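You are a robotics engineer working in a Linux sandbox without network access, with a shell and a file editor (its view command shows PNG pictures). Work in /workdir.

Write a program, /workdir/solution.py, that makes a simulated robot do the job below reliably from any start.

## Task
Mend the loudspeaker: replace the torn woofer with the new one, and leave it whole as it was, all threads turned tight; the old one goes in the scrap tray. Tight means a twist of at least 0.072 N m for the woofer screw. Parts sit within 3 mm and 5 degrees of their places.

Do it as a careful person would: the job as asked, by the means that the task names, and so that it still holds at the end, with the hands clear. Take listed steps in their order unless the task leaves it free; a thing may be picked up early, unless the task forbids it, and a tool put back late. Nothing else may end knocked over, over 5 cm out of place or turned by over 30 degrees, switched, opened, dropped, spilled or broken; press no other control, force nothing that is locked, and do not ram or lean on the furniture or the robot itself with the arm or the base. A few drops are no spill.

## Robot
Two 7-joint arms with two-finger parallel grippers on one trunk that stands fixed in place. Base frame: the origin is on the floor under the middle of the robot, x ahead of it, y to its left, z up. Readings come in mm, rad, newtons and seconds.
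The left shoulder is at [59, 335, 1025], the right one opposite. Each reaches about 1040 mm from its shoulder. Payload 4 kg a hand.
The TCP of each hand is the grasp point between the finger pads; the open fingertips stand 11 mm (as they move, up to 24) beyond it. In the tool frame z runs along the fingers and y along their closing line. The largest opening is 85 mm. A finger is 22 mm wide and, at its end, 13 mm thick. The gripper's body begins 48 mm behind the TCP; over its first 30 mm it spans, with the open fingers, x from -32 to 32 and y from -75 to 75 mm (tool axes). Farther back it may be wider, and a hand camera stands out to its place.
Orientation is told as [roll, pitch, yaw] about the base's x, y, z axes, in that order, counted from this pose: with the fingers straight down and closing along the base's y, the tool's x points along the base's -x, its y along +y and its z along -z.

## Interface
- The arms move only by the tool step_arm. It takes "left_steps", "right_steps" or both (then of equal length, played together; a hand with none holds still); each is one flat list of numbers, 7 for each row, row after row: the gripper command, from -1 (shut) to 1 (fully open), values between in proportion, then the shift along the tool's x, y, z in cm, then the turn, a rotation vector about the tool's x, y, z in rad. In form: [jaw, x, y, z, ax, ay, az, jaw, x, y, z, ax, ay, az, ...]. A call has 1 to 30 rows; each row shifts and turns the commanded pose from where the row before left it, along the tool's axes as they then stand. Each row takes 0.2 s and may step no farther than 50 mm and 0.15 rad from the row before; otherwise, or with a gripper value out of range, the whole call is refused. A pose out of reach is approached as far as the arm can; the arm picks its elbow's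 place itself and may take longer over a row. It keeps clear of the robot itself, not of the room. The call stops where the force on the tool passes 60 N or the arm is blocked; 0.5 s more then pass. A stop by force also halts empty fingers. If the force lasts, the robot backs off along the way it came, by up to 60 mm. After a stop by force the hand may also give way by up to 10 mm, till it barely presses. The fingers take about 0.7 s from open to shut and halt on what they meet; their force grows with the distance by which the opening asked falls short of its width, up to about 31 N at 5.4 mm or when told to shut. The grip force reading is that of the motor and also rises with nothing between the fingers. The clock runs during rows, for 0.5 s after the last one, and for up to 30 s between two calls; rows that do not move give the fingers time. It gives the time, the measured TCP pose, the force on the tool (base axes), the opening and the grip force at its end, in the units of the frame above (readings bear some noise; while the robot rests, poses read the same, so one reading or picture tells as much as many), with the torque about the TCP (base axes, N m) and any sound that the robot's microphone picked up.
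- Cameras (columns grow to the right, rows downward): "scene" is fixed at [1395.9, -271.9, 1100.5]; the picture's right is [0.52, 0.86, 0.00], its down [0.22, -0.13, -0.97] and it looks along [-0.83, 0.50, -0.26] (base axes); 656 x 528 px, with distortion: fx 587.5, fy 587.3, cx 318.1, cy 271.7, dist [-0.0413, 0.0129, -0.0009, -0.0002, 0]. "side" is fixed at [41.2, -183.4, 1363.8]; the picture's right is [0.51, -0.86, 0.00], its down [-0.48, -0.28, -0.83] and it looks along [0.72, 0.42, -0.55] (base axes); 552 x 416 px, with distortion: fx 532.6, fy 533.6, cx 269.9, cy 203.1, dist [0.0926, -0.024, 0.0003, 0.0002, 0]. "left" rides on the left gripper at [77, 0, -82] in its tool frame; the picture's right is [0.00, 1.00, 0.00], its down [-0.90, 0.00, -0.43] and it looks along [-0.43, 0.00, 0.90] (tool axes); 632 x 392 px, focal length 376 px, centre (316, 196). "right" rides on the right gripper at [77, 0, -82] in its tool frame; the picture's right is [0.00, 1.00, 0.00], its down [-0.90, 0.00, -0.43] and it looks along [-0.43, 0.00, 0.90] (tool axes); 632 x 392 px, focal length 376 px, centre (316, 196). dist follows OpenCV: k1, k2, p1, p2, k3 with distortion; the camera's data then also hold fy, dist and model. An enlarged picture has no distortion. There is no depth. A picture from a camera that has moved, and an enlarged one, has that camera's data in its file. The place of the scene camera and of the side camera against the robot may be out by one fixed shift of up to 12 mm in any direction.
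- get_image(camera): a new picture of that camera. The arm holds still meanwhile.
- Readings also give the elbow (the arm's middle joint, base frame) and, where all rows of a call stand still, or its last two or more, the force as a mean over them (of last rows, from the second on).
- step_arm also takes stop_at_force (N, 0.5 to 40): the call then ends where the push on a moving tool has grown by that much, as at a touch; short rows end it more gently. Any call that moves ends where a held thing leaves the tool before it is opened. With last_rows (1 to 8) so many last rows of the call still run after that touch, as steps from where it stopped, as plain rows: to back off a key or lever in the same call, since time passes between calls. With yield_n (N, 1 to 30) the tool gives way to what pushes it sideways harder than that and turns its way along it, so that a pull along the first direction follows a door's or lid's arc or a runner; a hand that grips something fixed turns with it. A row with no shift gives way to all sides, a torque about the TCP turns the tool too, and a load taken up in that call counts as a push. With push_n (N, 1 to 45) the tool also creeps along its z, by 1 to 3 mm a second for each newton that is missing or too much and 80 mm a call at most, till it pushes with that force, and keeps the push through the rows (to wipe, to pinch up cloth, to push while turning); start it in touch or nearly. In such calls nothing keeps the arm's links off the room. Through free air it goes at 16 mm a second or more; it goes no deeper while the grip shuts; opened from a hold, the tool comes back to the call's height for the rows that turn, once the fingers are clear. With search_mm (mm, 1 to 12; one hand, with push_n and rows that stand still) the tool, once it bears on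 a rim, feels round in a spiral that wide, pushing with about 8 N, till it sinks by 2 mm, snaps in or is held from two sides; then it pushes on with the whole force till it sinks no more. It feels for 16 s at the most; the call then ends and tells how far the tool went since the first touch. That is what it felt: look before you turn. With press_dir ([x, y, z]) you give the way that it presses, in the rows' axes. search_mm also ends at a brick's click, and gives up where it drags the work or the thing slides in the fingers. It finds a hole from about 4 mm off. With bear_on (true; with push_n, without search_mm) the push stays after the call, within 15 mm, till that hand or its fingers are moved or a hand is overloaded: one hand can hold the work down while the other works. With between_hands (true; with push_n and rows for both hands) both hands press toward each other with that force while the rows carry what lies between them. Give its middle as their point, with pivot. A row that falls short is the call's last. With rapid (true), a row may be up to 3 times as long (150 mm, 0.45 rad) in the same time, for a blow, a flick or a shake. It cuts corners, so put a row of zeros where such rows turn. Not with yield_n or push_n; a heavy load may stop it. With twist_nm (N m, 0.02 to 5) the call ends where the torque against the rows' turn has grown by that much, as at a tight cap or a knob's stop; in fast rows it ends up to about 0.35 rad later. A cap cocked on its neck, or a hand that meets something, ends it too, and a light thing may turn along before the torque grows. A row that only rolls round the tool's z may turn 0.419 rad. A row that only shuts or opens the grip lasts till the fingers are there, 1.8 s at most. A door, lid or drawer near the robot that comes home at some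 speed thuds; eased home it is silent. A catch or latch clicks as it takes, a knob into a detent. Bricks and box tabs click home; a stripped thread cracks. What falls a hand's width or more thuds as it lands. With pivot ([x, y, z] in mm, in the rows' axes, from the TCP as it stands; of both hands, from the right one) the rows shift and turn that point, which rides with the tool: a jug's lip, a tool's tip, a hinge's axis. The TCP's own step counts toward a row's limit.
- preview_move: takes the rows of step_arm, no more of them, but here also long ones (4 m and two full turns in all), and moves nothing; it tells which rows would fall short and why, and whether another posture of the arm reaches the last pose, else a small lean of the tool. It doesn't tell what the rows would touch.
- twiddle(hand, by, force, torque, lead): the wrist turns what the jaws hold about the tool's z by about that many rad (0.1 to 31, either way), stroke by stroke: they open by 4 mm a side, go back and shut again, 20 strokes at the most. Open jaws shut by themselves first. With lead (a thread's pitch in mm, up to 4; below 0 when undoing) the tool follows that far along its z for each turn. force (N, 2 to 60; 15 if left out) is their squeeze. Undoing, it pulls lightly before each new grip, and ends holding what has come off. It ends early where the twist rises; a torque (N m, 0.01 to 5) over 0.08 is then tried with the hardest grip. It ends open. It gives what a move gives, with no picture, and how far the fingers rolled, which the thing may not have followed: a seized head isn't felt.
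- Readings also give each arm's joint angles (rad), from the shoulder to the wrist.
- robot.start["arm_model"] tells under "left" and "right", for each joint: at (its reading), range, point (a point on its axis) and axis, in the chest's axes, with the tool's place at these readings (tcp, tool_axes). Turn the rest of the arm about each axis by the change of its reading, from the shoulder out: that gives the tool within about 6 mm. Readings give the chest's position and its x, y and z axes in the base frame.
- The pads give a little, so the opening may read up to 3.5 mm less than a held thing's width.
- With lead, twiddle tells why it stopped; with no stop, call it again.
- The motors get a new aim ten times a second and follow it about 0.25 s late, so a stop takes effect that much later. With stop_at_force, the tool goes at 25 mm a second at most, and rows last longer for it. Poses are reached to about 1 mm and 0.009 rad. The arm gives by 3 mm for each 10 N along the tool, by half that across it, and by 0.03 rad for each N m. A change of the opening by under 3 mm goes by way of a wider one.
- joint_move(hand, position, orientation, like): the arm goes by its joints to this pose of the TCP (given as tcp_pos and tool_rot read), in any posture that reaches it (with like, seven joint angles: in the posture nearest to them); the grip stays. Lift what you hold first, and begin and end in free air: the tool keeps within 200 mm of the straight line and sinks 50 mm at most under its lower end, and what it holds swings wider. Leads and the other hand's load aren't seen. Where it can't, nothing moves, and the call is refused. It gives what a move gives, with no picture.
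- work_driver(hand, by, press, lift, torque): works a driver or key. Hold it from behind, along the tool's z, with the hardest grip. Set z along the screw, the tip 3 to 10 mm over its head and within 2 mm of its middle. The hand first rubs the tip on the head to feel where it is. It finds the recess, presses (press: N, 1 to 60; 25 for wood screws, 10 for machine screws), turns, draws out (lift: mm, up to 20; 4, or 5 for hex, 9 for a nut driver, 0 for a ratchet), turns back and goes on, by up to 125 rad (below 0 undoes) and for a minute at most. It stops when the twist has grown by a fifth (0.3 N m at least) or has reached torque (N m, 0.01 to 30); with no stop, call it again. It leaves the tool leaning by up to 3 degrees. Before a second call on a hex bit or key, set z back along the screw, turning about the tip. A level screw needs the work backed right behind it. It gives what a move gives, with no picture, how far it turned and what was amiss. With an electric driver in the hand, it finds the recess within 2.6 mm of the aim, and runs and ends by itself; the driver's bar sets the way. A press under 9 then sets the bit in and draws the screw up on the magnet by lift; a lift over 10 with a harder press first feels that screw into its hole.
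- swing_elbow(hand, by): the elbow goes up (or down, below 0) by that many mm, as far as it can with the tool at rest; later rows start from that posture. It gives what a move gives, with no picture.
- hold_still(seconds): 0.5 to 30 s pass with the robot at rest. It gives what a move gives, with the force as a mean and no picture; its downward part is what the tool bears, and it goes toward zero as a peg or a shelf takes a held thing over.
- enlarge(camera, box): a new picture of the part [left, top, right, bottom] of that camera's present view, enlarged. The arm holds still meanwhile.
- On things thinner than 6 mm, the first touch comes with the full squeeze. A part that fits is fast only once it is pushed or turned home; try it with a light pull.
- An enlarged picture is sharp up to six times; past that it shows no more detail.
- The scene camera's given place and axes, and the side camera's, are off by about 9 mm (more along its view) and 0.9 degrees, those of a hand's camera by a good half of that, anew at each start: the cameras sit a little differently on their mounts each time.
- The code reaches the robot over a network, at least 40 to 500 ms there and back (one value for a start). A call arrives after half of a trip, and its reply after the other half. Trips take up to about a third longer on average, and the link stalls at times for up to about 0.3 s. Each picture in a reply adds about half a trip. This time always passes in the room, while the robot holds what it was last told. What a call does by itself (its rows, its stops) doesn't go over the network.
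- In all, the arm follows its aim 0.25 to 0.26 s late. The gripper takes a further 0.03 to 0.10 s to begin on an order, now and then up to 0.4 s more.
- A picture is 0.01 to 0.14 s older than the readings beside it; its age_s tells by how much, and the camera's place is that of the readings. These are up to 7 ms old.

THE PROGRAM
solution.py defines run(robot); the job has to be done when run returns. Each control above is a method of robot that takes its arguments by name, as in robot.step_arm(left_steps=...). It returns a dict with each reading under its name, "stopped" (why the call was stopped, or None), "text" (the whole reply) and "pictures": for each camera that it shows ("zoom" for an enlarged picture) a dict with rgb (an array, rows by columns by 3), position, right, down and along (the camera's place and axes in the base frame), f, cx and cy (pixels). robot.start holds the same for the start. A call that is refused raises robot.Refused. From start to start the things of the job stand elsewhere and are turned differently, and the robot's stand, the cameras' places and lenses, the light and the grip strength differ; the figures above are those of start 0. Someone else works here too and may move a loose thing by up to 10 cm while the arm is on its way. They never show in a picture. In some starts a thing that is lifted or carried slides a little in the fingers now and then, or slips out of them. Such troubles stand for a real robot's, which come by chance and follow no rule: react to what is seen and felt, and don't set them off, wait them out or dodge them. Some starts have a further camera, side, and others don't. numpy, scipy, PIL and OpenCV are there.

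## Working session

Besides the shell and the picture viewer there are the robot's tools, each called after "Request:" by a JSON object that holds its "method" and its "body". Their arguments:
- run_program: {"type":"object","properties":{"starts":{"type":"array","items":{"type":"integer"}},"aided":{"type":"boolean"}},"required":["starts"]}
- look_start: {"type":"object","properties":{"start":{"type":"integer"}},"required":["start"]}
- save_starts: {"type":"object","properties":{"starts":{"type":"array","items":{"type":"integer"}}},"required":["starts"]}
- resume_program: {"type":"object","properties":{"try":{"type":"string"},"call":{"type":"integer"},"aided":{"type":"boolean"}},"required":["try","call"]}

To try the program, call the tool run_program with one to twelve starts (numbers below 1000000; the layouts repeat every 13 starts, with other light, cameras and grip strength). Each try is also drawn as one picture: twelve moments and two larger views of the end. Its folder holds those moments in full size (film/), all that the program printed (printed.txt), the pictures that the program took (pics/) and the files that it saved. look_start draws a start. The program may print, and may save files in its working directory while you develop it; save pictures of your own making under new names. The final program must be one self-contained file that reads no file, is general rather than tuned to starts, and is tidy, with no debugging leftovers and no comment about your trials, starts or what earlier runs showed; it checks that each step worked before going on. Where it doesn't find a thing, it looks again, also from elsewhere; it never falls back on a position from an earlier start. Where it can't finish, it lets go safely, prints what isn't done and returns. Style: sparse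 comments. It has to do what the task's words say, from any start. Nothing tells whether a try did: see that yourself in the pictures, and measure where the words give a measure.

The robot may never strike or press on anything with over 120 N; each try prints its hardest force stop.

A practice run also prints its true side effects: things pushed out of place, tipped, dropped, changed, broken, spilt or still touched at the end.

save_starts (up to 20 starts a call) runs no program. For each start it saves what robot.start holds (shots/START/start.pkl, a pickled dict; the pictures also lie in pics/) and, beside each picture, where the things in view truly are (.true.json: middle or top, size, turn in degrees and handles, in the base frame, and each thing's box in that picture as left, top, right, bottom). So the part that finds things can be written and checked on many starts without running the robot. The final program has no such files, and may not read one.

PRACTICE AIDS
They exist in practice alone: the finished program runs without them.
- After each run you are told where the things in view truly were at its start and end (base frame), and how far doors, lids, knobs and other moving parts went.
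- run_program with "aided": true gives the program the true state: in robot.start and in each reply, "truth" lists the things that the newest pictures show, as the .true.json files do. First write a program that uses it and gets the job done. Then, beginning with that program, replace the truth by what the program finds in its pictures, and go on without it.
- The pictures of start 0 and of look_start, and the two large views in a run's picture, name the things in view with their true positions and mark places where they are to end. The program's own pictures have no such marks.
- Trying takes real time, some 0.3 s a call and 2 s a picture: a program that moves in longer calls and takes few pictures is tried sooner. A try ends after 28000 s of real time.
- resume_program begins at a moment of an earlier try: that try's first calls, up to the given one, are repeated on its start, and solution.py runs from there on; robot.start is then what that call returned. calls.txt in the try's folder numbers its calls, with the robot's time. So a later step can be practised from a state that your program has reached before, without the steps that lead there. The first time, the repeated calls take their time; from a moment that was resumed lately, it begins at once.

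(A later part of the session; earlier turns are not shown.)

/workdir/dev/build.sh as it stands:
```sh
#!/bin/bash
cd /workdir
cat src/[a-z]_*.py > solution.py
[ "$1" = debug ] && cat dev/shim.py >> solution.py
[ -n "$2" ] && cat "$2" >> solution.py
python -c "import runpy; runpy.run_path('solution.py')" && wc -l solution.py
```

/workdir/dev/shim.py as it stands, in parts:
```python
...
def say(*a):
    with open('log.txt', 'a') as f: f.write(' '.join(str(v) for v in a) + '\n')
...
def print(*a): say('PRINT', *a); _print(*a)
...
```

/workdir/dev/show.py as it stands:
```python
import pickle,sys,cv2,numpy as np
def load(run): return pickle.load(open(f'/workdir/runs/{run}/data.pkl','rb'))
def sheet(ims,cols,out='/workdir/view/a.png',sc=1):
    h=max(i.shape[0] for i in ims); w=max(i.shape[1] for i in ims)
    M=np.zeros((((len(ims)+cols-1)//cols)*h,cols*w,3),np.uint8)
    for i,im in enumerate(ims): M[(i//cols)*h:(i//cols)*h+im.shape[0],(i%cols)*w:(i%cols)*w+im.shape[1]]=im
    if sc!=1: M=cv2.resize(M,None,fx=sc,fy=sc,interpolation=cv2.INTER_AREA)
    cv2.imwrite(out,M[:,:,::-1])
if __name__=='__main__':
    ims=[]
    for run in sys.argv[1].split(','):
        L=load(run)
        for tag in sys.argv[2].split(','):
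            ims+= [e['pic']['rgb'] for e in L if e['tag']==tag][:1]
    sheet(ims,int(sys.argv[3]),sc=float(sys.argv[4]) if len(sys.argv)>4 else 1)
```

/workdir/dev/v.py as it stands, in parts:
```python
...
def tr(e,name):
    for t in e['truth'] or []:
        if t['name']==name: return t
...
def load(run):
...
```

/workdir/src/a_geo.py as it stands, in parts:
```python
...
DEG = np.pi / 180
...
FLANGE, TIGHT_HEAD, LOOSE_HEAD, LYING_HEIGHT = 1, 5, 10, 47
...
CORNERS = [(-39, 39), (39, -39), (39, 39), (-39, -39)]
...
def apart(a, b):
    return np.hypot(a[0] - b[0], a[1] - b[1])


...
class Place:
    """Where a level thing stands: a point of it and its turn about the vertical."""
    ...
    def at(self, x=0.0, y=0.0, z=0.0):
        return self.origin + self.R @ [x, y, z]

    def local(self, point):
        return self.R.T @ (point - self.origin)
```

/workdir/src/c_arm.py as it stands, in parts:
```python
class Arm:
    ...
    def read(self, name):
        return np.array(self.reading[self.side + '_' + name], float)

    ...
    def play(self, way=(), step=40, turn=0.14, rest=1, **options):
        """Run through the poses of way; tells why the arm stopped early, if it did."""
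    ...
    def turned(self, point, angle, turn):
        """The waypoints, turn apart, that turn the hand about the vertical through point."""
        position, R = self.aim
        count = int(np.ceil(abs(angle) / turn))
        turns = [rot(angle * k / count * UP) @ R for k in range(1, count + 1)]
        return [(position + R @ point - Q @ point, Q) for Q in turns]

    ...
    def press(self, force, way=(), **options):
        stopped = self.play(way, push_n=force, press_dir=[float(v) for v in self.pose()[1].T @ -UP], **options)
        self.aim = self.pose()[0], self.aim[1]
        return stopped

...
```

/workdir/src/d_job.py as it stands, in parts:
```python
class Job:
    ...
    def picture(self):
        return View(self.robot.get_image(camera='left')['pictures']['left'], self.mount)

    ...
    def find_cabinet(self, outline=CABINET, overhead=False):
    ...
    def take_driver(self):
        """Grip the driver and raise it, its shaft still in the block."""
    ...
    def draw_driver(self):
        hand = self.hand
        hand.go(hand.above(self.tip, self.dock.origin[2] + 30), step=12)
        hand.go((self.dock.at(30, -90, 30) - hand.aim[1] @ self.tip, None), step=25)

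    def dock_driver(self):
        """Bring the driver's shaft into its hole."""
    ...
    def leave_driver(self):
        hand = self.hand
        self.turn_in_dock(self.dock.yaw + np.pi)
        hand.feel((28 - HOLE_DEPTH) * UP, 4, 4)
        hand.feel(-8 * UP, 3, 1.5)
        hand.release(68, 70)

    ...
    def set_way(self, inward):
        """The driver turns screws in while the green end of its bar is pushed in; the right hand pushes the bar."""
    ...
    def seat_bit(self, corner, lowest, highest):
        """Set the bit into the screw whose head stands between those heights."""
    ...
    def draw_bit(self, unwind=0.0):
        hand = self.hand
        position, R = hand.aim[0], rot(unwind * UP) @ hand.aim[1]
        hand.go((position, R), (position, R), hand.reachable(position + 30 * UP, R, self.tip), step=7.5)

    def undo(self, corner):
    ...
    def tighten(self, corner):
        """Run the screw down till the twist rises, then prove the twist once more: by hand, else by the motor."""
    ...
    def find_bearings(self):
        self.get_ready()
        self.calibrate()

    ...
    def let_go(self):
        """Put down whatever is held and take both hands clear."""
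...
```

```bash
cd /workdir; grep -nE "# cabinet|# head" runs/040_start205/log.txt | sed -E 's/  +/ /g; s/\[ /[/g; s/ \]/]/g' | sed -E 's/# cabinet.*screws/S/' | cut -c1-200 | head -40; N=$(grep -n "scrap_old_woofer" runs/040_start205/log.txt | head -1 | cut -d: -f1); sed -n "$N,+75p" runs/040_start205/log.txt | grep -vE "put miss|# settle|# search" | sed -E 's/  +/ /g; s/\[ /[/g; s/ \]/]/g; s/# cabinet.*screws/S/' | cut -c1-180
```

```text
43:S [([-38.9, -38.9, -3.0], 0), ([-39.2, 39.3, -3.0], 0), ([39.4, -38.6, -3.0], 0), ([39.0, 39.7, -3.0], 0)]
159:S [([-38.5, -38.7, 2.0], 0), ([-37.9, 39.4, 2.0], 0), ([39.8, -38.4, 2.0], 0), ([39.4, 39.9, 2.0], 0)]
163:# head [0.71 0.14] true (array([1.05, 0.55, 0.01]), 0, -36.0)
178:# head [-0.1 0.] true (array([0.25, -0.04, 0.21]), 0, 10.0)
186:# head [-0.3 0.85] true (array([-0.27, 0.83, 0.01]), 0, 11.0)
190:S [([-38.9, -38.9, 2.0], 0), ([-55.5, 136.7, 8.0], 0), ([39.4, -38.6, 2.0], 0), ([39.0, 39.7, 2.0], 0)]
194:# head [-0.57 -0.01] true (array([-0.07, 0.69, 0.01]), 0, 53.0)
208:# head [0.78 0.03] true (array([0.8 , 0.16, -0.19]), 2, 51.0)
217:# head [2.37 -0.55] true (array([2.12, -0.61, 0.01]), 0, 51.0)
221:S [([-38.8, -38.6, 2.0], 0), ([-55.4, 137.0, 8.0], 0), ([39.4, -38.3, 2.0], 0), ([57.0, 135.3, 8.0], 0)]
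225:# head [0.96 0.44] true (array([0.3 , 0.8 , 0.01]), 0, -168.0)
238:# head [0.25 0.25] true (array([-0.04, -0.12, 0.31]), 0, -159.0)
247:# head [-1.15 0.5] true (array([-1.63, -0.07, 0.01]), 0, -159.0)
251:S [([-38.8, -38.8, 2.0], 0), ([-55.3, 136.8, 8.0], 0), ([53.5, 85.9, 8.0], 0), ([57.2, 135.0, 8.0], 0)]
255:# head [-0.1 0.23] true (array([0.19, 0.19, 0.01]), 0, 31.0)
268:# head [0.35 0.22] true (array([-0.05, 0.08, -0.39]), 1, 76.0)
276:# head [1. 1.2] true (array([0.85, 0.93, 0.01]), 0, 76.0)
283:S [([-53.8, 87.0, 8.0], 0), ([-55.0, 136.9, 8.0], 0), ([53.7, 86.0, 8.0], 0), ([57.4, 135.1, 8.0], 0)]
311:S [([-54.2, 87.0, 8.0], 0), ([-55.4, 137.0, 8.0], 0), ([53.3, 86.0, 8.0], 0), ([57.0, 135.2, 8.0], 0)]
361:S [([-53.9, 87.1, 8.0], 0), ([-55.1, 137.1, 8.0], 0), ([53.6, 86.1, 8.0], 0), ([57.4, 135.2, 8.0], 0)]
368:S [([-53.9, 86.9, 8.0], 0), ([-55.1, 136.9, 8.0], 0), ([53.6, 85.9, 8.0], 0), ([57.3, 135.0, 8.0], 0)]
445:S [([-54.0, 87.0, 8.0], 0), ([-55.2, 137.0, 8.0], 0), ([53.5, 86.0, 8.0], 0), ([57.2, 135.1, 8.0], 0)]
480:S [([-45.4, 89.7, 3.0], 78), ([-55.2, 137.1, 8.0], 0), ([53.5, 86.2, 8.0], 0), ([57.2, 135.3, 8.0], 0)]
518:S [([-45.4, 89.7, 3.0], 78), ([-55.2, 137.2, 8.0], 0), ([53.6, 86.3, 8.0], 0), ([57.2, 135.4, 8.0], 0)]
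557:S [([-45.4, 89.8, 3.0], 78), ([-55.2, 137.3, 8.0], 0), ([53.5, 86.3, 8.0], 0), ([57.2, 135.4, 8.0], 0)]
596:S [([-45.1, 89.6, 3.0], 78), ([-55.0, 137.0, 8.0], 0), ([53.8, 86.2, 8.0], 0), ([57.4, 135.4, 8.0], 0)]
632:S [([-45.0, 89.9, 3.0], 78), ([-54.9, 137.3, 8.0], 0), ([53.9, 86.5, 8.0], 0), ([57.6, 135.6, 8.0], 0)]
638:S [([-45.0, 89.4, 3.0], 78), ([-55.0, 136.9, 8.0], 0), ([53.9, 86.2, 8.0], 0), ([57.5, 135.4, 8.0], 0)]
642:# head None true (array([8.21, 3.9 , -4.99]), 78, 103.0)
646:S [([-45.1, 89.7, 3.0], 78), ([-55.0, 137.1, 8.0], 0), ([53.9, 86.6, 8.0], 0), ([57.4, 135.7, 8.0], 0)]
650:# head None true (array([8.14, 4.17, -4.99]), 78, 103.0)
654:S [([-44.9, 89.4, 3.0], 78), ([-54.9, 136.8, 8.0], 0), ([54.1, 86.3, 8.0], 0), ([57.6, 135.4, 8.0], 0)]
658:# head None true (array([8.36, 3.91, -4.99]), 78, 103.0)
662:S [([-44.9, 89.9, 3.0], 78), ([-54.9, 137.3, 8.0], 0), ([54.0, 86.8, 8.0], 0), ([57.6, 135.9, 8.0], 0)]
666:# head None true (array([8.27, 4.4 , -4.99]), 78, 103.0)
670:S [([-44.9, 89.6, 3.0], 78), ([-54.9, 137.0, 8.0], 0), ([54.0, 86.4, 8.0], 0), ([57.6, 135.5, 8.0], 0)]
674:# head None true (array([8.29, 4.06, -4.99]), 78, 103.0)
678:S [([-45.2, 89.6, 3.0], 78), ([-55.1, 137.1, 8.0], 0), ([53.8, 86.5, 8.0], 0), ([57.3, 135.6, 8.0], 0)]
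682:# head None true (array([8.04, 4.07, -4.99]), 78, 103.0)
 174 254 scrap_old_woofer/scan_for/scan l 23 [727.1 12.6 1002.5] F [0.3 0.6 0.4] Tz -0.01 w 23.5 j 1.03 0.04 
 175 get_image scrap_old_woofer/scan_for/scan
 176 257 scrap_old_woofer/find_cabinet l 7 [586.4 51.5 1022.] F [-0.5 -0.1 -0.1] Tz 0.01 w 23.5 j 1.28 0.03 
 177 get_image scrap_old_woofer/find_cabinet
# settle CABINET [641.28 -15.11 869.99] 10.1 sup 0.61
S [([-53.8, 87.0, 8.0], 0), ([-55.0, 136.9, 8.0], 0), ([53.7, 86.0, 8.0], 0), ([57.4, 135.1, 8.0], 0)]
 178 259 scrap_old_woofer/lift_woofer l 7 [630.8 -7.5 927.] F [-0.3 -0.7 0.1] Tz 0.01 w 34.0 j 1.48 0.03 
 179 get_image scrap_old_woofer/lift_woofer
# settle CONE [641.42 -15.18 870.99] 10.1 sup 0.72
# settle CONE [640.96 -14.87 874.49] 10.1 sup 0.39
 180 260 scrap_old_woofer/lift_woofer l 2 [633. -11.1 915.5] F [-0.3 0.2 -0.2] Tz -0.01 w 34.0 j 1.49 0.02 
 181 262 scrap_old_woofer/lift_woofer l 6 {'stop_at_force': 4} [633.1 -10.9 893.6] F [-0.1 -0.6 0.5] Tz 0.03 w 34.0 j 1.51 0.02 
 182 263 scrap_old_woofer/lift_woofer l 2 [632.7 -11.3 892.5] F [0.8 0.9 0.1] Tz 0.03 w 34.0 j 1.51 0.02 
 183 264 scrap_old_woofer/lift_woofer l 2 [632.4 -10. 891.8] F [0.4 -0.5 1.5] Tz 0.01 w 34.0 j 1.52 0.03 
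 184 266 scrap_old_woofer/lift_woofer l 4 [632.2 -10. 891.5] F [0.2 0.8 -0.6] Tz -0.06 w 19.6 j 1.51 0.03 
 185 267 scrap_old_woofer/lift_woofer l 5 {'stop_at_force': 14} [632.9 -9.1 903.1] F [-1.4 0.2 -4.] Tz 0.0 w 19.6 j 1.50 0.03 
 186 269 scrap_old_woofer/lift_woofer l 6 [634. -10.3 953.3] F [-0.4 -0.7 -4.] Tz 0.01 w 19.6 j 1.43 0.05 
 187 272 scrap_old_woofer/lay_in_tray/carry l 10 [809.7 -13.6 975.2] F [0.3 0.2 -3.8] Tz -0.04 w 19.6 j 0.49 0.03 
 188 273 scrap_old_woofer/lay_in_tray l 5 [808.5 -14.8 885.7] F [0.2 -0.5 -4.8] Tz 0.01 w 19.6 j 0.68 0.04 
 189 get_image scrap_old_woofer/lay_in_tray
# settle TRAY [834.84 -25.52 769.99] -0.0 sup 0.46
 190 277 scrap_old_woofer/lay_in_tray l 14 {'stop_at_force': 4} [808.9 -13.1 823.] F [0.1 0.2 -3.4] Tz -0.01 w 19.6 j 0.76 0.04 
 191 279 scrap_old_woofer/lay_in_tray l 8 {'stop_at_force': 3} [809.1 -13.2 815.5] F [0.2 -0.3 -2.1] Tz 0.01 w 19.6 j 0.77 0.04 !! ['TOUCH']
 192 280 scrap_old_woofer/lay_in_tray l 4 [809.4 -13.2 816.1] F [0.7 0. 1.3] Tz -0.04 w 34.3 j 0.77 0.04 
 193 282 scrap_old_woofer/lay_in_tray l 4 [809.8 -14.9 861.5] F [0. -0.1 1.] Tz 0.01 w 34.3 j 0.71 0.04 
 194 284 scrap_old_woofer l 9 [731.1 22.5 1004.] F [0.1 -1.2 -0.8] Tz -0.02 w 85.2 j 1.02 0.04 
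 195 get_image scrap_old_woofer
# settle TRAY [834.66 -25.53 769.99] -0.1 sup 0.99
 196 286 fit_new_woofer/find_cabinet l 7 [584.2 50.3 1020.4] F [0.8 -0.2 0.5] Tz -0.04 w 85.2 j 1.28 0.02 
 197 get_image fit_new_woofer/find_cabinet
# settle OPEN_CABINET [641.66 -15.08 869.99] 10.1 sup 0.64
S [([-54.2, 87.0, 8.0], 0), ([-55.4, 137.0, 8.0], 0), ([53.3, 86.0, 8.0], 0), ([57.0, 135.2, 8.0], 0)]
 198 292 fit_new_woofer/scan_for/scan l 26 [349.8 -40.8 1125.2] F [0.3 0.2 0.8] Tz -0.01 w 85.2 j 1.14 2.36 
 199 get_image fit_new_woofer/scan_for/scan
 200 300 fit_new_woofer/lift_woofer l 30 [369.7 -28.3 846.4] F [0.7 0.7 -0.5] Tz 0.0 w 34.5 j 1.95 -0.85 
 201 301 fit_new_woofer/lift_woofer l 1 [369.7 -28.1 846.4] F [-0.9 0.1 -0.4] Tz -0.01 w 34.5 j 1.95 -0.85 
 202 get_image fit_new_woofer/lift_woofer
# settle WOOFER [375.88 -27.98 790.99] 20.2 sup 0.79
# settle WOOFER [374.99 -27.66 794.49] 20.2 sup 0.36
 203 303 fit_new_woofer/lift_woofer l 2 [369.8 -24.8 835.8] F [-0.2 0.4 0.1] Tz -0.03 w 34.5 j 1.97 -0.85 
 204 304 fit_new_woofer/lift_woofer l 6 {'stop_at_force': 4} [372. -24.4 816.9] F [0.3 0.5 -0.2] Tz -0.03 w 34.5 j 1.98 -0.87 
 205 305 fit_new_woofer/lift_woofer l 2 [372. -24.7 814.5] F [0.1 -0.5 -0.3] Tz 0.03 w 34.5 j 1.98 -0.87 
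 206 306 fit_new_woofer/lift_woofer l 2 [371.3 -24.2 814.6] F [-0.2 -0.2 0.6] Tz -0.01 w 34.5 j 1.99 -0.88 
 207 307 fit_new_woofer/lift_woofer l 2 [370.8 -25.3 814.7] F [1.1 0.2 0.7] Tz 0.0 w 34.5 j 1.98 -0.87 
 208 309 fit_new_woofer/lift_woofer l 4 [370.7 -25.5 814.9] F [0.2 -0.4 -0.9] Tz -0.05 w 19.8 j 1.98 -0.87 
 209 311 fit_new_woofer/lift_woofer l 5 {'stop_at_force': 14} [369.7 -24.4 826.4] F [-0.2 -1.1 -3.8] Tz -0.01 w 19.8 j 1.97 -0.86 
 210 312 fit_new_woofer/lift_woofer l 6 [368.5 -24.2 877.5] F [0.3 0.8 -4.4] Tz -0.01 w 19.8 j 1.92 -0.81 
 211 316 fit_new_woofer/seat_woofer/carry l 17 [638. -13.4 977.7] F [-0.3 -0.5 -4.2] Tz 0.02 w 19.8 j 1.01 -0.06 
 212 get_image fit_new_woofer/seat_woofer
# free WOOFER [643.44 -16.61 952.98] sup 0.66
# woofer [-0.73 0.07 25.19] moved [-0.16 -0.43 0.61] tilt [0.27 0.01] err [0.44 -0.61 -1.02] 0 yaw 10.7 -79.0
# settle BOX [641.81 -15.1 869.99] 10.2 sup 0.37
 213 318 fit_new_woofer/seat_woofer l 3 [637.9 -12. 950.1] F [0. -0.7 -4.] Tz 0.02 w 19.8 j 1.09 -0.05 
 214 319 fit_new_woofer/seat_woofer l 2 [638. -12.2 951.9] F [0.3 -0.1 -4.5] Tz 0.01 w 19.8 j 1.08 -0.05 
 215 322 fit_new_woofer/seat_woofer l 13 {'stop_at_force': 3} [637.2 -11.5 905.3] F [-0.3 0. -3.9] Tz 0.03 w 19.8 j 1.16 -0.06 
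 216 323 fit_new_woofer/seat_woofer/feed l 2 [637.1 -12. 900.2] F [0.1 0.1 -3.4] Tz 0.01 w 19.8 j 1.17 -0.06 
 217 324 fit_new_woofer/seat_woofer/feed l 2 [636.5 -13.1 900.8] F [0.1 0.7 -3.9] Tz 0.01 w 19.8 j 1.17 -0.07 
 218 325 fit_new_woofer/seat_woofer/feed l 2 [636. -11.3 901.2] F [0. 0.8 -4.7] Tz -0.01 w 19.8 j 1.18 -0.06 
 219 326 fit_new_woofer/seat_woofer/feed l 2 [636.8 -11. 900.8] F [0.7 -0.7 -4.3] Tz -0.02 w 19.8 j 1.17 -0.04 
 220 328 fit_new_woofer/seat_woofer/feed l 6 {'stop_at_force': 3} [636.8 -10.5 897.8] F [0.3 0.6 -2.9] Tz -0.01 w 19.8 j 1.18 -0.05 !! ['TOUCH']
 221 329 fit_new_woofer/seat_woofer/feed l 2 [636.2 -10.4 900.3] F [0.4 -0.4 -4.1] Tz 0.01 w 19.8 j 1.17 -0.04 
 222 330 fit_new_woofer/seat_woofer/feed l 2 [636.6 -12. 900.1] F [-0.3 -0.5 -4.4] Tz 0.03 w 19.8 j 1.17 -0.06 
 223 330 fit_new_woofer/seat_woofer/feed l 2 [637.5 -12.5 900.3] F [0.1 -0.4 -4.1] Tz 0.01 w 19.8 j 1.17 -0.06 
 224 332 fit_new_woofer/seat_woofer/feed l 6 {'stop_at_force': 3} [637.6 -12.6 897.9] F [-0.1 0.1 -3.] Tz 0.02 w 19.8 j 1.18 -0.06 !! ['TOUCH']
 225 333 fit_new_woofer/seat_woofer/feed l 2 [637.7 -12.3 900.3] F [0.5 0. -4.4] Tz -0.06 w 19.8 j 1.17 -0.06 
 226 334 fit_new_woofer/seat_woofer/feed l 2 [636.9 -10.3 900.3] F [0.1 -0.8 -3.8] Tz -0.03 w 19.8 j 1.18 -0.06 
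 227 335 fit_new_woofer/seat_woofer/feed l 2 [636.6 -11.1 899.5] F [0.1 -0.6 -4.4] Tz 0.02 w 19.8 j 1.18 -0.06 
```

```bash
cd /workdir; sed -n "352,482p" runs/040_start205/log.txt | grep -vE "put miss|# search" | sed -E 's/  +/ /g; s/\[ /[/g; s/ \]/]/g; s/# cabinet.*screws/S/; s/fit_new_woofer.//' | cut -c1-170
```

```text
 227 335 seat_woofer/feed l 2 [636.6 -11.1 899.5] F [0.1 -0.6 -4.4] Tz 0.02 w 19.8 j 1.18 -0.06 
 228 337 seat_woofer/feed l 6 {'stop_at_force': 3} [637.1 -11.6 896.5] F [-1.9 -0.6 -2.8] Tz -0.09 w 19.8 j 1.18 -0.06 !! ['TOUCH']
# feed True [0.56 0.47 1.02]
 229 338 seat_woofer l 4 [637. -11.6 896.4] F [0.5 -0.1 -0.7] Tz 0.05 w 34.1 j 1.18 -0.06 
 230 340 seat_woofer l 4 [637.8 -12.2 942.3] F [-0.1 0. 0.8] Tz 0.03 w 34.1 j 1.10 -0.05 
 231 342 find_cabinet l 6 [585.6 51.8 1023.5] F [-0.2 -0.4 -1.2] Tz 0.0 w 34.1 j 1.27 -0.04 
 232 get_image find_cabinet
# settle CABINET [641.46 -15.22 869.99] 10.2 sup 0.62
S [([-53.9, 87.1, 8.0], 0), ([-55.1, 137.1, 8.0], 0), ([53.6, 86.1, 8.0], 0), ([57.4, 135.2, 8.0], 0)]
# settle CONE [642.87 -15.33 870.99] 0.0 sup 0.53
 233 343 set_down l 4 [585.6 51.7 1023.4] F [-0.1 0. 0.7] Tz 0.0 w 48.9 j 1.27 -0.04 
 234 344 set_down l 3 [584.5 51.3 1042.8] F [0.2 0.1 -0.8] Tz -0.01 w 48.9 j 1.23 -0.04 
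 235 346 find_cabinet l 4 [581.9 50.8 1020.] F [-0.8 -0.1 -0.3] Tz -0.01 w 48.9 j 1.29 -0.04 
 236 get_image find_cabinet
# settle BOX [641.44 -15.02 869.99] 10.2 sup 0.53
S [([-53.9, 86.9, 8.0], 0), ([-55.1, 136.9, 8.0], 0), ([53.6, 85.9, 8.0], 0), ([57.3, 135.0, 8.0], 0)]
 237 351 find_woofer/scan l 23 [480.5 48.9 1115.1] F [0.1 1.3 -0.4] Tz 0.01 w 48.9 j 1.15 2.26 
 238 get_image find_woofer/scan
 239 359 lift_woofer l 24 [636.4 -11. 926.6] F [0.4 -0.5 -0.4] Tz 0.01 w 34.0 j 1.12 0.15 
 240 get_image lift_woofer
# settle WOOFER [642.13 -14.94 870.99] 7.8 sup 0.34
# settle WOOFER [642.24 -15.52 874.49] 10.8 sup 0.49
 241 360 lift_woofer l 2 [637.4 -10.8 919.2] F [0. -0.8 0.1] Tz 0.0 w 34.0 j 1.13 0.15 
 242 362 lift_woofer l 6 {'stop_at_force': 4} [638.7 -11.7 900.1] F [-0.2 0.8 0.4] Tz -0.02 w 34.0 j 1.15 0.15 
 243 363 lift_woofer l 2 [639.4 -12.4 898.1] F [0.6 0. -0.1] Tz 0.0 w 34.0 j 1.15 0.14 
 244 364 lift_woofer l 2 [638.8 -11.5 897.9] F [0.1 0.2 0.8] Tz -0.02 w 34.0 j 1.15 0.14 
 245 365 lift_woofer l 2 [637.8 -11.6 897.5] F [-1. -0.5 0.4] Tz 0.03 w 34.0 j 1.16 0.14 
 246 366 lift_woofer l 4 [637.9 -11.5 897.5] F [-0.1 -0.2 0.3] Tz -0.02 w 19.6 j 1.16 0.14 
 247 368 lift_woofer l 5 {'stop_at_force': 14} [637.8 -12.3 909.4] F [0.2 0.3 -4.] Tz 0.0 w 19.6 j 1.14 0.14 
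 248 370 lift_woofer l 6 [637.6 -12.4 959.1] F [-0.8 0.5 -3.9] Tz 0.02 w 19.6 j 1.06 0.15 
 249 371 seat_woofer/carry l 3 [637.7 -10. 979.] F [0.5 -0.1 -4.1] Tz 0.01 w 19.6 j 1.02 0.16 
 250 get_image seat_woofer
# free WOOFER [641.97 -13.62 953.27] sup 0.68
# woofer [-1.67 -0.2 26.45] moved [-1.35 -0.35 2.69] tilt [-0.98 -0.25] err [-0.03 -0.62 -0.73] 2 yaw 10.1 -80.0
# settle BOX [641.69 -15.02 869.99] 10.2 sup 0.32
 251 372 seat_woofer l 3 [638.8 -10.6 952.4] F [-0.7 -0.1 -3.7] Tz 0.05 w 19.6 j 1.05 0.17 
 252 373 seat_woofer l 2 [637.9 -11.6 953.4] F [0.4 0.1 -3.7] Tz 0.0 w 19.6 j 1.05 0.17 
 253 377 seat_woofer l 13 {'stop_at_force': 3} [637.4 -10.8 908.4] F [0.9 -1.2 -4.] Tz -0.02 w 19.6 j 1.13 0.17 
 254 378 seat_woofer/feed l 2 [637.2 -10.3 902.9] F [0.1 -0.2 -4.2] Tz -0.02 w 19.6 j 1.15 0.17 
 255 379 seat_woofer/feed l 2 [637.4 -12. 901.8] F [-0.3 -0.8 -4.5] Tz 0.0 w 19.6 j 1.13 0.16 
 256 380 seat_woofer/feed l 2 [637.2 -11.4 903.1] F [0.6 0.5 -4.] Tz 0.0 w 19.6 j 1.13 0.16 
 257 381 seat_woofer/feed l 2 [638. -10.8 901.5] F [-0.6 0.4 -3.5] Tz -0.02 w 19.6 j 1.15 0.16 
 258 382 seat_woofer/feed l 6 {'stop_at_force': 3} [638.1 -10.9 896.7] F [0.9 0.2 -2.] Tz 0.0 w 19.6 j 1.15 0.16 
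# feed True [0.33 0.53 -0.29]
 259 384 seat_woofer l 4 [638. -10.9 895.9] F [-0.3 0. -0.5] Tz -0.02 w 34.2 j 1.15 0.16 
 260 385 seat_woofer l 4 [638.2 -10.2 941.2] F [0.4 0. -0.7] Tz -0.01 w 34.2 j 1.08 0.17 
 261 387 find_cabinet l 6 [584.7 50.8 1021.4] F [-0.4 0.1 0.4] Tz 0.03 w 34.2 j 1.28 -0.04 
 262 get_image find_cabinet
# settle CABINET [641.48 -15.12 869.99] 10.2 sup 0.63
S [([-54.0, 87.0, 8.0], 0), ([-55.2, 137.0, 8.0], 0), ([53.5, 86.0, 8.0], 0), ([57.2, 135.1, 8.0], 0)]
# settle CONE [641.76 -14.67 870.99] 0.0 sup 0.93
 263 390 lift_woofer l 8 [637.6 -12.5 928.6] F [-0.2 0. 0.8] Tz -0.02 w 34.2 j 1.12 -0.05 
 264 get_image lift_woofer
# settle CONE [641.79 -14.97 870.99] 10.2 sup 0.75
# settle CONE [641.81 -15.02 874.49] 10.2 sup 0.36
 265 391 lift_woofer l 2 [637.8 -10.5 916.3] F [0.4 -0.6 0.] Tz -0.01 w 34.2 j 1.14 -0.04 
 266 393 lift_woofer l 6 {'stop_at_force': 4} [636.6 -12.1 896.3] F [0.1 0.4 0.5] Tz 0.03 w 34.2 j 1.17 -0.05 
 267 394 lift_woofer l 2 [636.7 -12.2 894.4] F [0. -0.6 -1.2] Tz -0.02 w 34.2 j 1.18 -0.05 
 268 395 lift_woofer l 4 [636.2 -12.8 894.1] F [0.7 1.2 1.9] Tz -0.08 w 19.6 j 1.18 -0.06 
 269 397 lift_woofer l 5 {'stop_at_force': 14} [636.7 -13. 903.4] F [0.3 -0.3 -4.] Tz 0.0 w 19.6 j 1.16 -0.06 
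 270 398 lift_woofer l 6 [637. -13. 954.7] F [0.3 0.3 -4.3] Tz 0.06 w 19.6 j 1.07 -0.05 
 271 400 carry l 3 [635.5 -13.1 977.6] F [0.1 -0.2 -3.5] Tz 0.01 w 19.6 j 1.03 -0.05 
 272 get_image 
# free WOOFER [640.23 -16.3 953.6] sup 0.64
# woofer [-0.85 0.03 24.6] moved [-0.58 1. 0.74] tilt [0.5 0.15] err [0.23 -0.3 -1.4] 0 yaw 10.2 -80.0
# settle BOX [641.63 -15.26 869.99] 10.2 sup 0.37
 273 401 l 3 [634.8 -10.9 949.8] F [0.7 1.5 -4.] Tz 0.02 w 19.6 j 1.11 -0.05 
 274 402 l 2 [637. -12.8 951.4] F [-0.2 -0.4 -4.2] Tz 0.0 w 19.6 j 1.08 -0.05 
 275 405 l 13 {'stop_at_force': 3} [638.6 -13.1 906.3] F [0.2 0. -4.4] Tz 0.02 w 19.6 j 1.15 -0.06 
 276 406 l 2 [637.4 -15.7 900.2] F [-0.2 0.5 -3.7] Tz -0.03 w 19.6 j 1.17 -0.07 
 277 407 l 2 [636.9 -14.9 899.9] F [0.7 0.5 -4.] Tz 0.05 w 19.6 j 1.17 -0.07 
 278 408 l 2 [635.7 -14.8 900.] F [-0.4 0.7 -3.9] Tz 0.02 w 19.6 j 1.18 -0.07 
 279 410 l 6 {'stop_at_force': 3} [634.8 -14.2 897.2] F [1. 0.5 -2.3] Tz 0.01 w 19.6 j 1.19 -0.07 !! ['TOUCH']
 280 418 l 2 {'push_n': 8, 'search_mm': 3} [635.4 -12.6 893.8] F [1. 1. -0.1] Tz -0.08 w 19.6 j 1.21 -0.04 !! ['the left tool went since the first touch: [0.5, 1.6, -3.4]
# tip [48.98 -43.26 -125.12]
 281 420 l 4 [635.4 -12.6 893.8] F [0.7 0.6 0.] Tz -0.01 w 33.8 j 1.21 -0.04 
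 282 421 l 4 [636.3 -13.2 938.7] F [-0.1 -0.5 0.7] Tz 0.0 w 33.8 j 1.14 -0.03 
 283 423 find_cabinet l 6 [582.8 52.1 1020.6] F [0.6 -1.1 0.7] Tz 0.0 w 33.8 j 1.29 -0.04 
 284 get_image find_cabinet
# settle CABINET [641.47 -15.29 869.99] 10.1 sup 0.59
S [([-45.4, 89.7, 3.0], 78), ([-55.2, 137.1, 8.0], 0), ([53.5, 86.2, 8.0], 0), ([57.2, 135.3, 8.0], 0)]
# settle CONE [640.98 -15.86 870.99] 0.0 sup 0.90
#SEAT off [-1.1 -2.24] dyaw 0.0 touch [-1.87 -1.77 2.27] after [-1.03 -0.43 -1.05] F [1. 1. -0.1] 8s true 853.0 0 cab moved [-0.16 -0.02] cone [-0.49 -0.58] screws [78, 0
```

```bash
cd /workdir; f() { sed -E 's/  +/ /g; s/\[ /[/g; s/ \]/]/g; s/\x27//g' | grep -vE "put miss|# search|# settle|# free|# driver|get_image|# cabinet" | cut -c1-200; }; for s in 202 201; do echo == $s; N=$(grep -n " tighten" runs/040_start$s/log.txt | head -1 | cut -d: -f1); M=$(grep -n "#PROOF" runs/040_start$s/log.txt | sed -n 2p | cut -d: -f1); sed -n "$N,${M}p" runs/040_start$s/log.txt | f | grep -E "push_n|# tip|#PROOF|#YAWS|draw_bit"; done
```

```text
== 202
 456 826 tighten/seat_bit l 7 {push_n: 3} [585.6 113.9 1074.4] F [0.3 0.8 0.3] Tz -0.04 w 42.1 j 1.39 2.24 
# tip [0.96 -0.06 7.38]
 457 828 tighten l 8 {push_n: 12} [585.3 113.6 1072.8] F [-0.5 1.2 7.3] Tz 0.01 w 42.1 j 1.40 2.23 
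# tip [1.01 0.04 5.78]
 458 833 tighten l 30 {push_n: 10, twist_nm: 0.13} [584.5 113.3 1070.] F [0.1 -0.8 -0.7] Tz -0.02 w 42.1 j 1.43 2.33 !! [TWIST stopped in row 22 ]
# tip [0.85 -0.23 2.99]
 459 836 tighten l 10 {push_n: 4, twist_nm: 0.13} [584.5 114. 1070.] F [0.2 0. 0.9] Tz 0.0 w 42.1 j 1.48 2.69 
# tip [1.19 -0.52 2.99]
 460 839 tighten l 15 {push_n: 10, twist_nm: 0.13} [585.9 113.3 1069.5] F [0.1 0.5 -0.2] Tz 0.01 w 42.1 j 1.48 2.75 !! [TWIST stopped in row 13 ]
# tip [3.87 -1.97 2.52]
 461 841 tighten/draw_bit l 7 [585.2 113.4 1098.2] F [-0.1 0.4 -3.1] Tz 0.04 w 42.1 j 1.41 2.71 
 465 847 tighten/seat_bit l 7 {push_n: 3} [653.9 27.8 1073.6] F [1.2 0.1 0.8] Tz -0.02 w 42.1 j 1.02 2.29 
# tip [0.87 -0.28 7.16]
 466 850 tighten l 8 {push_n: 12} [653.7 27.1 1071.8] F [0.7 0.4 8.] Tz -0.03 w 42.1 j 1.02 2.28 
# tip [1.05 -0.25 5.37]
 467 854 tighten l 30 {push_n: 10, twist_nm: 0.13} [653.5 27.4 1068.7] F [-0.7 -0.1 -1.2] Tz 0.05 w 42.1 j 1.06 2.36 !! [TWIST stopped in row 20 ]
# tip [0.68 -0.14 2.27]
 468 856 tighten l 10 {push_n: 4, twist_nm: 0.13} [653.4 27.6 1068.7] F [1.6 0.6 -1.1] Tz 0.2 w 42.1 j 1.09 2.45 !! [TWIST stopped in row 4 (]
# tip [0.6 -0.3 2.27]
 469 858 tighten/draw_bit l 7 [653.3 27.3 1098.2] F [-0.3 0.7 -3.5] Tz -0.01 w 42.1 j 0.99 2.44 
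 473 864 tighten/seat_bit l 7 {push_n: 3} [662.6 104.9 1074.6] F [0.8 -0.3 2.6] Tz -0.01 w 42.1 j 1.12 2.29 
# tip [0.45 -0.29 8.15]
 474 866 tighten l 8 {push_n: 12} [662.5 105.1 1073.2] F [-0.7 0.4 8.5] Tz 0.0 w 42.1 j 1.13 2.28 
# tip [0.71 -0.01 6.75]
 475 872 tighten l 30 {push_n: 10, twist_nm: 0.13} [663.4 104.3 1068.7] F [0.6 -0.4 -1.] Tz 0.06 w 42.1 j 1.17 2.39 !! [TWIST stopped in row 26 ]
# tip [2.27 -0.44 2.26]
 476 874 tighten l 10 {push_n: 4, twist_nm: 0.13} [663.2 104.8 1068.5] F [0.5 0.5 -0.6] Tz 0.19 w 42.1 j 1.19 2.48 !! [TWIST stopped in row 4 (]
# tip [2.1 -0.84 2.06]
 477 876 tighten/draw_bit l 7 [663.9 104.8 1098.1] F [-0.1 0.5 -4.1] Tz 0.04 w 42.1 j 1.09 2.47 
 481 882 tighten/seat_bit l 7 {push_n: 3} [577.2 35.7 1074.3] F [-0.5 -0.3 3.] Tz -0.01 w 42.1 j 1.32 2.22 
# tip [0.23 -0.09 8.]
 482 884 tighten l 8 {push_n: 12} [576.7 35.5 1072.9] F [-1.9 0. 7.8] Tz -0.01 w 42.1 j 1.32 2.22 
# tip [0.51 0.07 6.61]
 483 890 tighten l 30 {push_n: 10, twist_nm: 0.13} [577.7 35.6 1068.6] F [0. -0.6 -2.1] Tz 0.02 w 42.1 j 1.36 2.32 !! [TWIST stopped in row 23 ]
# tip [2.14 -0.39 2.31]
 484 892 tighten l 10 {push_n: 4, twist_nm: 0.13} [577. 35.7 1068.4] F [0.8 0.3 -1.4] Tz 0.19 w 42.1 j 1.39 2.42 !! [TWIST stopped in row 5 (]
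# tip [2.22 -0.61 2.12]
 485 894 tighten/draw_bit l 7 [576.7 35.7 1097.8] F [0.6 0.3 -3.6] Tz -0.02 w 42.1 j 1.30 2.41 
#YAWS tight {(-39, 39): -104.0, (39, -39): 162.0, (39, 39): 105.0, (-39, -39): 154.0}
 492 903 seat_bit l 7 {push_n: 3} [584.7 113.7 1070.1] F [0.4 0.3 -3.] Tz -0.04 w 42.1 j 1.44 2.21 
# tip [0.65 -0.5 3.8]
 493 905 l 29 {push_n: 4, twist_nm: 0.075} [584.4 113.8 1068.4] F [-0.4 0. -1.9] Tz 0.05 w 42.1 j 1.45 2.24 !! [TWIST stopped in row 5 (]
# tip [0.61 0.29 2.11]
#PROOF (-39, 39) 0.075 True 0.05
 494 907 draw_bit l 7 [584.5 112.9 1098.3] F [0.3 0.3 -3.] Tz -0.02 w 42.1 j 1.37 2.27 
 499 914 seat_bit l 7 {push_n: 3} [653. 27.9 1069.4] F [0.7 0.1 -3.5] Tz 0.01 w 42.1 j 1.05 2.28 
# tip [0.78 0.09 3.12]
 500 916 l 29 {push_n: 4, twist_nm: 0.075} [653. 28.2 1069.7] F [0.6 -0.4 1.2] Tz 0.12 w 42.1 j 1.07 2.31 !! [TWIST stopped in row 6 (]
# tip [0.78 -0.02 3.42]
#PROOF (39, -39) 0.075 True 0.12
== 201
 426 688 tighten/seat_bit l 7 {push_n: 3} [597.6 77.1 1074.4] F [-1.5 0.4 1.3] Tz -0.01 w 42.1 j 1.25 2.25 
# tip [-0.19 0.44 7.58]
 427 690 tighten l 8 {push_n: 12} [597.2 77. 1072.8] F [-1.4 0.4 7.7] Tz 0.01 w 42.1 j 1.26 2.25 
# tip [-0.18 0.18 5.98]
 428 696 tighten l 30 {push_n: 10, twist_nm: 0.13} [597.4 77.4 1068.5] F [0.3 -0.2 -1.2] Tz 0.05 w 42.1 j 1.31 2.37 !! [TWIST stopped in row 25 ]
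# tip [0.66 -0.16 1.68]
 429 697 tighten l 10 {push_n: 4, twist_nm: 0.13} [597.6 77.5 1068.4] F [-0.3 -0.2 -1.] Tz 0.17 w 42.1 j 1.32 2.46 !! [TWIST stopped in row 5 (]
# tip [0.47 -0.05 1.58]
 430 699 tighten/draw_bit l 7 [597.2 77.3 1099.1] F [-0.1 -0.1 -3.] Tz -0.04 w 42.1 j 1.23 2.44 
 435 705 tighten/seat_bit l 7 {push_n: 3} [674.5 -0.5 1073.7] F [-0.3 0.5 2.8] Tz -0.05 w 42.1 j 0.78 2.37 
# tip [-0.38 0.24 6.95]
 436 708 tighten l 8 {push_n: 12} [674.4 -0.8 1071.7] F [-0.9 0.7 8.1] Tz -0.05 w 42.1 j 0.78 2.37 
# tip [-0.08 0.3 4.95]
 437 713 tighten l 30 {push_n: 10, twist_nm: 0.13} [674.5 -0.2 1068.5] F [-0.5 0.1 -0.3] Tz 0.04 w 42.1 j 0.84 2.46 !! [TWIST stopped in row 24 ]
# tip [-0.08 0.2 1.75]
 438 714 tighten l 10 {push_n: 4, twist_nm: 0.13} [674.2 0.2 1068.4] F [-0.7 -0.1 -0.9] Tz 0.17 w 42.1 j 0.87 2.54 !! [TWIST stopped in row 4 (]
# tip [0.05 0.16 1.65]
 439 716 tighten/draw_bit l 7 [674.2 -0.4 1097.4] F [-0.8 0. -2.7] Tz -0.01 w 42.1 j 0.76 2.54 
 443 721 tighten/seat_bit l 7 {push_n: 3} [674.8 77. 1074.3] F [-0.2 0. 1.1] Tz 0.0 w 42.1 j 0.97 2.33 
# tip [-0.63 0.14 7.53]
 444 723 tighten l 8 {push_n: 12} [674.4 76.7 1072.8] F [-0.7 0.3 7.5] Tz 0.0 w 42.1 j 0.98 2.33 
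# tip [-0.44 -0.1 6.03]
 445 729 tighten l 30 {push_n: 10, twist_nm: 0.13} [675. 76. 1068.4] F [0.2 0.4 -1.6] Tz 0.06 w 42.1 j 1.02 2.43 !! [TWIST stopped in row 26 ]
# tip [0.14 0.06 1.63]
 446 730 tighten l 10 {push_n: 4, twist_nm: 0.13} [674.8 76. 1068.4] F [1. 0. -2.2] Tz 0.14 w 42.1 j 1.04 2.52 !! [TWIST stopped in row 5 (]
# tip [0.39 -0.02 1.63]
 447 732 tighten/draw_bit l 7 [674.9 76.4 1097.8] F [-0.7 0.6 -2.9] Tz -0.05 w 42.1 j 0.94 2.51 
 451 738 tighten/seat_bit l 7 {push_n: 3} [595.9 -0.4 1074.] F [-0.5 0.6 1.8] Tz -0.03 w 42.1 j 1.13 2.28 
# tip [-0.33 0.29 7.25]
 452 740 tighten l 8 {push_n: 12} [595.8 -0.4 1072.9] F [-0.7 0.2 7.4] Tz 0.02 w 42.1 j 1.13 2.28 
# tip [-0.04 0.26 6.15]
 453 745 tighten l 30 {push_n: 10, twist_nm: 0.13} [596.6 -0.2 1068.5] F [0.3 -0.6 -0.4] Tz 0.05 w 42.1 j 1.18 2.39 !! [TWIST stopped in row 26 ]
# tip [0.51 -0.01 1.75]
 454 747 tighten l 10 {push_n: 4, twist_nm: 0.13} [596.3 -0.1 1068.5] F [0.1 -0.5 -1.4] Tz 0.15 w 42.1 j 1.20 2.48 !! [TWIST stopped in row 4 (]
# tip [0.48 -0.32 1.75]
 455 749 tighten/draw_bit l 7 [595.6 -0.6 1098.9] F [0.6 0.3 -3.2] Tz -0.01 w 42.1 j 1.10 2.46 
#YAWS tight {(-39, 39): 16.0, (39, -39): 17.0, (39, 39): 175.0, (-39, -39): 103.0}
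 462 757 seat_bit l 7 {push_n: 3} [597.5 78.1 1070.3] F [-0.5 0.1 -3.8] Tz 0.01 w 42.1 j 1.30 2.24 
# tip [1.12 -0. 3.58]
 463 763 l 29 {push_n: 4, twist_nm: 0.075} [596.8 78.1 1068.3] F [0.5 -0.9 -2.6] Tz 0.06 w 42.1 j 1.34 2.45 !! [TWIST stopped in row 20 ]
# tip [-0.18 0.37 1.58]
#PROOF (-39, 39) 0.075 True 0.06
 464 765 draw_bit l 7 [596.7 78.1 1098.2] F [0. 0.4 -3.6] Tz 0.03 w 42.1 j 1.26 2.47 
 469 770 seat_bit l 7 {push_n: 3} [673.3 -0.8 1069.2] F [0.5 0.9 -2.7] Tz -0.04 w 42.1 j 0.82 2.36 
# tip [-0.39 0.39 2.54]
 470 772 l 29 {push_n: 4, twist_nm: 0.075} [673.3 -1.4 1068.5] F [0.3 0. -2.2] Tz 0.05 w 42.1 j 0.83 2.38 !! [TWIST stopped in row 5 (]
# tip [0.01 0.15 1.84]
#PROOF (39, -39) 0.075 True 0.05
```

```bash
cd /workdir; f() { sed -E 's/  +/ /g; s/\[ /[/g; s/ \]/]/g; s/\x27//g' | grep -vE "put miss|# search|# settle|# free|# driver|get_image|# cabinet" | cut -c1-200; }; s=206; N=$(grep -n " tighten" runs/040_start$s/log.txt | head -1 | cut -d: -f1); sed -n "$N,\$p" runs/040_start$s/log.txt | f | grep -E "push_n|# tip|#PROOF|#YAWS|draw_bit" | awk '/# tip/{printf " %s\n",$0; next} /push_n/{printf "%s",$0; next} {print}' | grep -E "66[0-9]\.|68[0-9]\. ?[0-9]* [34][0-9]\.|68[0-9]\.[0-9] [345][0-9]|YAWS|\(39, 39\)" | cut -c1-230; cat runs/040_start206/calls.txt | sed -n 1,3p; python - <<'EOF'
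exec(open('/workdir/dev/v.py').read())
L=load('040_start206')
for e in L:
    if e['n']>430 and e['truth']:
        c=Place(*e['cabinet']); sh=tr(e,'electric cross screwdriver shaft')
        S={tuple(np.sign(c.local(np.array(t['centre']))[:2]).astype(int)):(t['yaw'],t['centre'][2]) for t in e['truth'] if t['name']=='woofer screw'}
        print(e['n'],e['tag'],[S.get(k) for k in((-1,1),(1,-1),(1,1),(-1,-1))],sh and {k:v for k,v in sh.items() if k in('angle','at','value','turned','position')})
print(sh)
EOF
```

```text
 460 778 tighten/seat_bit l 7 {push_n: 3} [682.4 49.4 1073.8] F [-0.5 0.1 1.8] Tz 0.01 w 41.9 j 0.90 2.30  # tip [-0.65 -0.27 7.17]
 461 780 tighten l 8 {push_n: 12} [682.2 49.6 1072.3] F [-1.1 1.5 8.5] Tz 0.03 w 41.9 j 0.91 2.30  # tip [-0.45 -0.42 5.68]
 462 786 tighten l 30 {push_n: 10, twist_nm: 0.13} [682.4 49.4 1068.1] F [-0.4 -0.2 -1.2] Tz 0.04 w 41.9 j 0.96 2.40 !! [TWIST stopped in row 27 ] # tip [-0.34 -0.3 1.47]
 463 787 tighten l 10 {push_n: 4, twist_nm: 0.13} [682.3 49.3 1068.1] F [-0.7 -1. -1.1] Tz 0.22 w 41.9 j 0.98 2.50 !! [TWIST stopped in row 5 (] # tip [-0.13 -0.49 1.47]
 464 789 tighten/draw_bit l 7 [682. 49.6 1097.9] F [0.3 0.7 -2.9] Tz -0.02 w 41.9 j 0.87 2.49 
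#YAWS tight {(-39, 39): -8.0, (39, -39): -4.0, (39, 39): -18.0, (-39, -39): 27.0}
 495 839 seat_bit l 7 {push_n: 3} [681.8 48. 1068.9] F [-0.1 0.7 -3.1] Tz 0.0 w 41.9 j 0.92 2.31  # tip [0.35 -0.02 2.24]
 496 846 l 29 {push_n: 4, twist_nm: 0.075} [681.8 48.1 1067.9] F [-0.3 0.6 2.4] Tz 0.02 w 41.9 j 0.99 2.61  # tip [0.09 -0.01 1.24]
#PROOF (39, 39) 0.075 False 0.02
 497 848 draw_bit l 7 [681.4 48. 1095.6] F [-0.4 0.7 -3.4] Tz -0.03 w 41.9 j 0.90 2.62 
#YAWS 0.075 {(-39, 39): -8.0, (39, -39): -4.0, (39, 39): -18.0, (-39, -39): 27.0}
 527 900 seat_bit l 7 {push_n: 3} [682. 48.7 1071.1] F [-0.4 -0.3 0.8] Tz 0.01 w 41.9 j 0.92 2.32  # tip [1.21 0.52 4.37]
 528 906 l 29 {push_n: 4, twist_nm: 0.11} [681.6 48.6 1067.9] F [-0.5 0.2 2.4] Tz 0.09 w 41.9 j 0.99 2.62  # tip [-0.97 -0.44 1.16]
#PROOF (39, 39) 0.11 False 0.09
 529 908 draw_bit l 7 [681.7 47.8 1096.5] F [0.2 0.1 -4.1] Tz -0.02 w 41.9 j 0.89 2.63 
#YAWS 0.11 {(-39, 39): -8.0, (39, -39): -5.0, (39, 39): -28.0, (-39, -39): 28.0}
1 1.1 s step_arm
2 3.6 s joint_move
3 4.8 s step_arm
436 set_way/green_shows [(87.0, 872.0), (76.0, 872.0), (69.0, 872.0), (119.0, 872.0)] {}
440 tighten/seat_bit [(87.0, 872.0), (76.0, 872.0), (69.0, 872.0), (119.0, 872.0)] {}
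449 tighten/seat_bit [(-8.0, 867.0), (76.0, 872.0), (69.0, 872.0), (119.0, 872.0)] {}
457 tighten/seat_bit [(-8.0, 867.0), (-4.0, 867.0), (69.0, 872.0), (119.0, 872.0)] {}
466 tighten/seat_bit [(-8.0, 867.0), (-3.0, 867.0), (-18.0, 867.0), (119.0, 872.0)] {}
474 find_cabinet [(-8.0, 867.0), (-4.0, 867.0), (-18.0, 867.0), (27.0, 867.0)] {}
476 seat_bit [(-8.0, 867.0), (-4.0, 867.0), (-18.0, 867.0), (27.0, 867.0)] {}
484 seat_bit [(-8.0, 867.0), (-4.0, 867.0), (-18.0, 867.0), (27.0, 867.0)] {}
491 seat_bit [(-8.0, 867.0), (-4.0, 867.0), (-18.0, 867.0), (27.0, 867.0)] {}
499 seat_bit [(-8.0, 867.0), (-4.0, 867.0), (-18.0, 867.0), (27.0, 867.0)] {}
507 find_cabinet [(-8.0, 867.0), (-4.0, 867.0), (-18.0, 867.0), (27.0, 867.0)] {}
509 seat_bit [(-8.0, 867.0), (-4.0, 867.0), (-18.0, 867.0), (27.0, 867.0)] {}
516 seat_bit [(-8.0, 867.0), (-4.0, 867.0), (-18.0, 867.0), (27.0, 867.0)] {}
523 seat_bit [(-8.0, 867.0), (-5.0, 867.0), (-18.0, 867.0), (27.0, 867.0)] {}
531 seat_bit [(-8.0, 867.0), (-5.0, 867.0), (-28.0, 867.0), (27.0, 867.0)] {}
539 find_cabinet [(-8.0, 867.0), (-5.0, 867.0), (-28.0, 867.0), (28.0, 867.0)] {}
542 dock_driver [(-8.0, 867.0), (-5.0, 867.0), (-28.0, 867.0), (28.0, 867.0)] {}
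543 dock_driver [(-8.0, 867.0), (-5.0, 867.0), (-28.0, 867.0), (28.0, 867.0)] {}
545 dock_driver [(-8.0, 867.0), (-5.0, 867.0), (-28.0, 867.0), (28.0, 867.0)] {}
551 set_way/green_shows [(-8.0, 867.0), (-5.0, 867.0), (-28.0, 867.0), (28.0, 867.0)] {}
552 set_way/turn_in_dock [(-8.0, 867.0), (-5.0, 867.0), (-28.0, 867.0), (28.0, 867.0)] {}
554 set_way [(-8.0, 867.0), (-5.0, 867.0), (-28.0, 867.0), (28.0, 867.0)] {}
560 set_way/green_shows [(-8.0, 867.0), (-5.0, 867.0), (-28.0, 867.0), (28.0, 867.0)] {}
561 leave_driver/turn_in_dock [(-8.0, 867.0), (-5.0, 867.0), (-28.0, 867.0), (28.0, 867.0)] {}
{'name': 'electric cross screwdriver shaft', 'centre': [350.0, 109.0, 835.0], 'moves': 'turns', 'axis': [0.0, 0.0, 1.0], 'pivot': [350.0, 109.0, 786.0], 'now': 6908.0, 'shut_open': [0.0, 360.0]}
```

```bash
cd /workdir; cat > dev/x8.py <<'EOF'


def _yaw(j, c):
    j.picture()
    return next((s['yaw'] for s in _S if apart(j.cabinet.local(np.array(s['centre'])), c) < 8), None)
def _steps(j, c, step, count, limit):
    hand = j.hand; out = [(0, round(float(hand.read('torque')[2]), 2), _yaw(j, c))]
    for k in range(count):
        way = hand.turned(j.tip, step, 0.03)
        hand.play(way, rest=4)
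        tz = float(hand.read('torque')[2])
        out.append((round((k + 1) * step / DEG), round(tz, 2), _yaw(j, c)))
        if abs(tz) > limit: break
    say('#CURVE', c, 'tipz %.1f' % j.cabinet.local(hand.at(j.tip))[2], ' '.join('%d:%.2f:%s' % o for o in out))
def _in(j, c):
    hand = j.hand
    j.seat_bit(c, TIGHT_HEAD, LOOSE_HEAD)
    hand.press(3, hand.turned(j.tip, 0.1, 0.02), rest=5)
def _r(robot):
    j = Job(robot); hand = j.hand
    try:
        j.find_bearings()
        j.find_cabinet(); j.take_driver(); j.set_way(False); j.draw_driver()
        c = CORNERS[0]
        _in(j, c); _steps(j, c, 0.07, 26, 0.3); _steps(j, c, -0.07, 40, 0.22); j.draw_bit(0.05)
        for c in CORNERS: j.undo(c)
        j.dock_driver(); j.set_way(True); j.draw_driver()
        draw = j.draw_bit
        def logged(unwind=0.0):
            a = _yaw(j, c); tz = hand.read('torque')[2]; draw(unwind); say('#DRAW', c, tz, a, _yaw(j, c))
        for c in CORNERS:
            j.draw_bit = logged; j.tighten(c); j.draw_bit = draw
        for c in CORNERS:
            _in(j, c); _steps(j, c, -0.05, 22, 0.24); j.draw_bit(0.05)
        j.dock_driver(); j.set_way(False); j.leave_driver()
        print('done')
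    except (Trouble, robot.Refused) as e:
        print('stopped', e)
    j.let_go()
_run = _r
EOF
dev/build.sh debug dev/x8.py
```

```text
1265 solution.py
```

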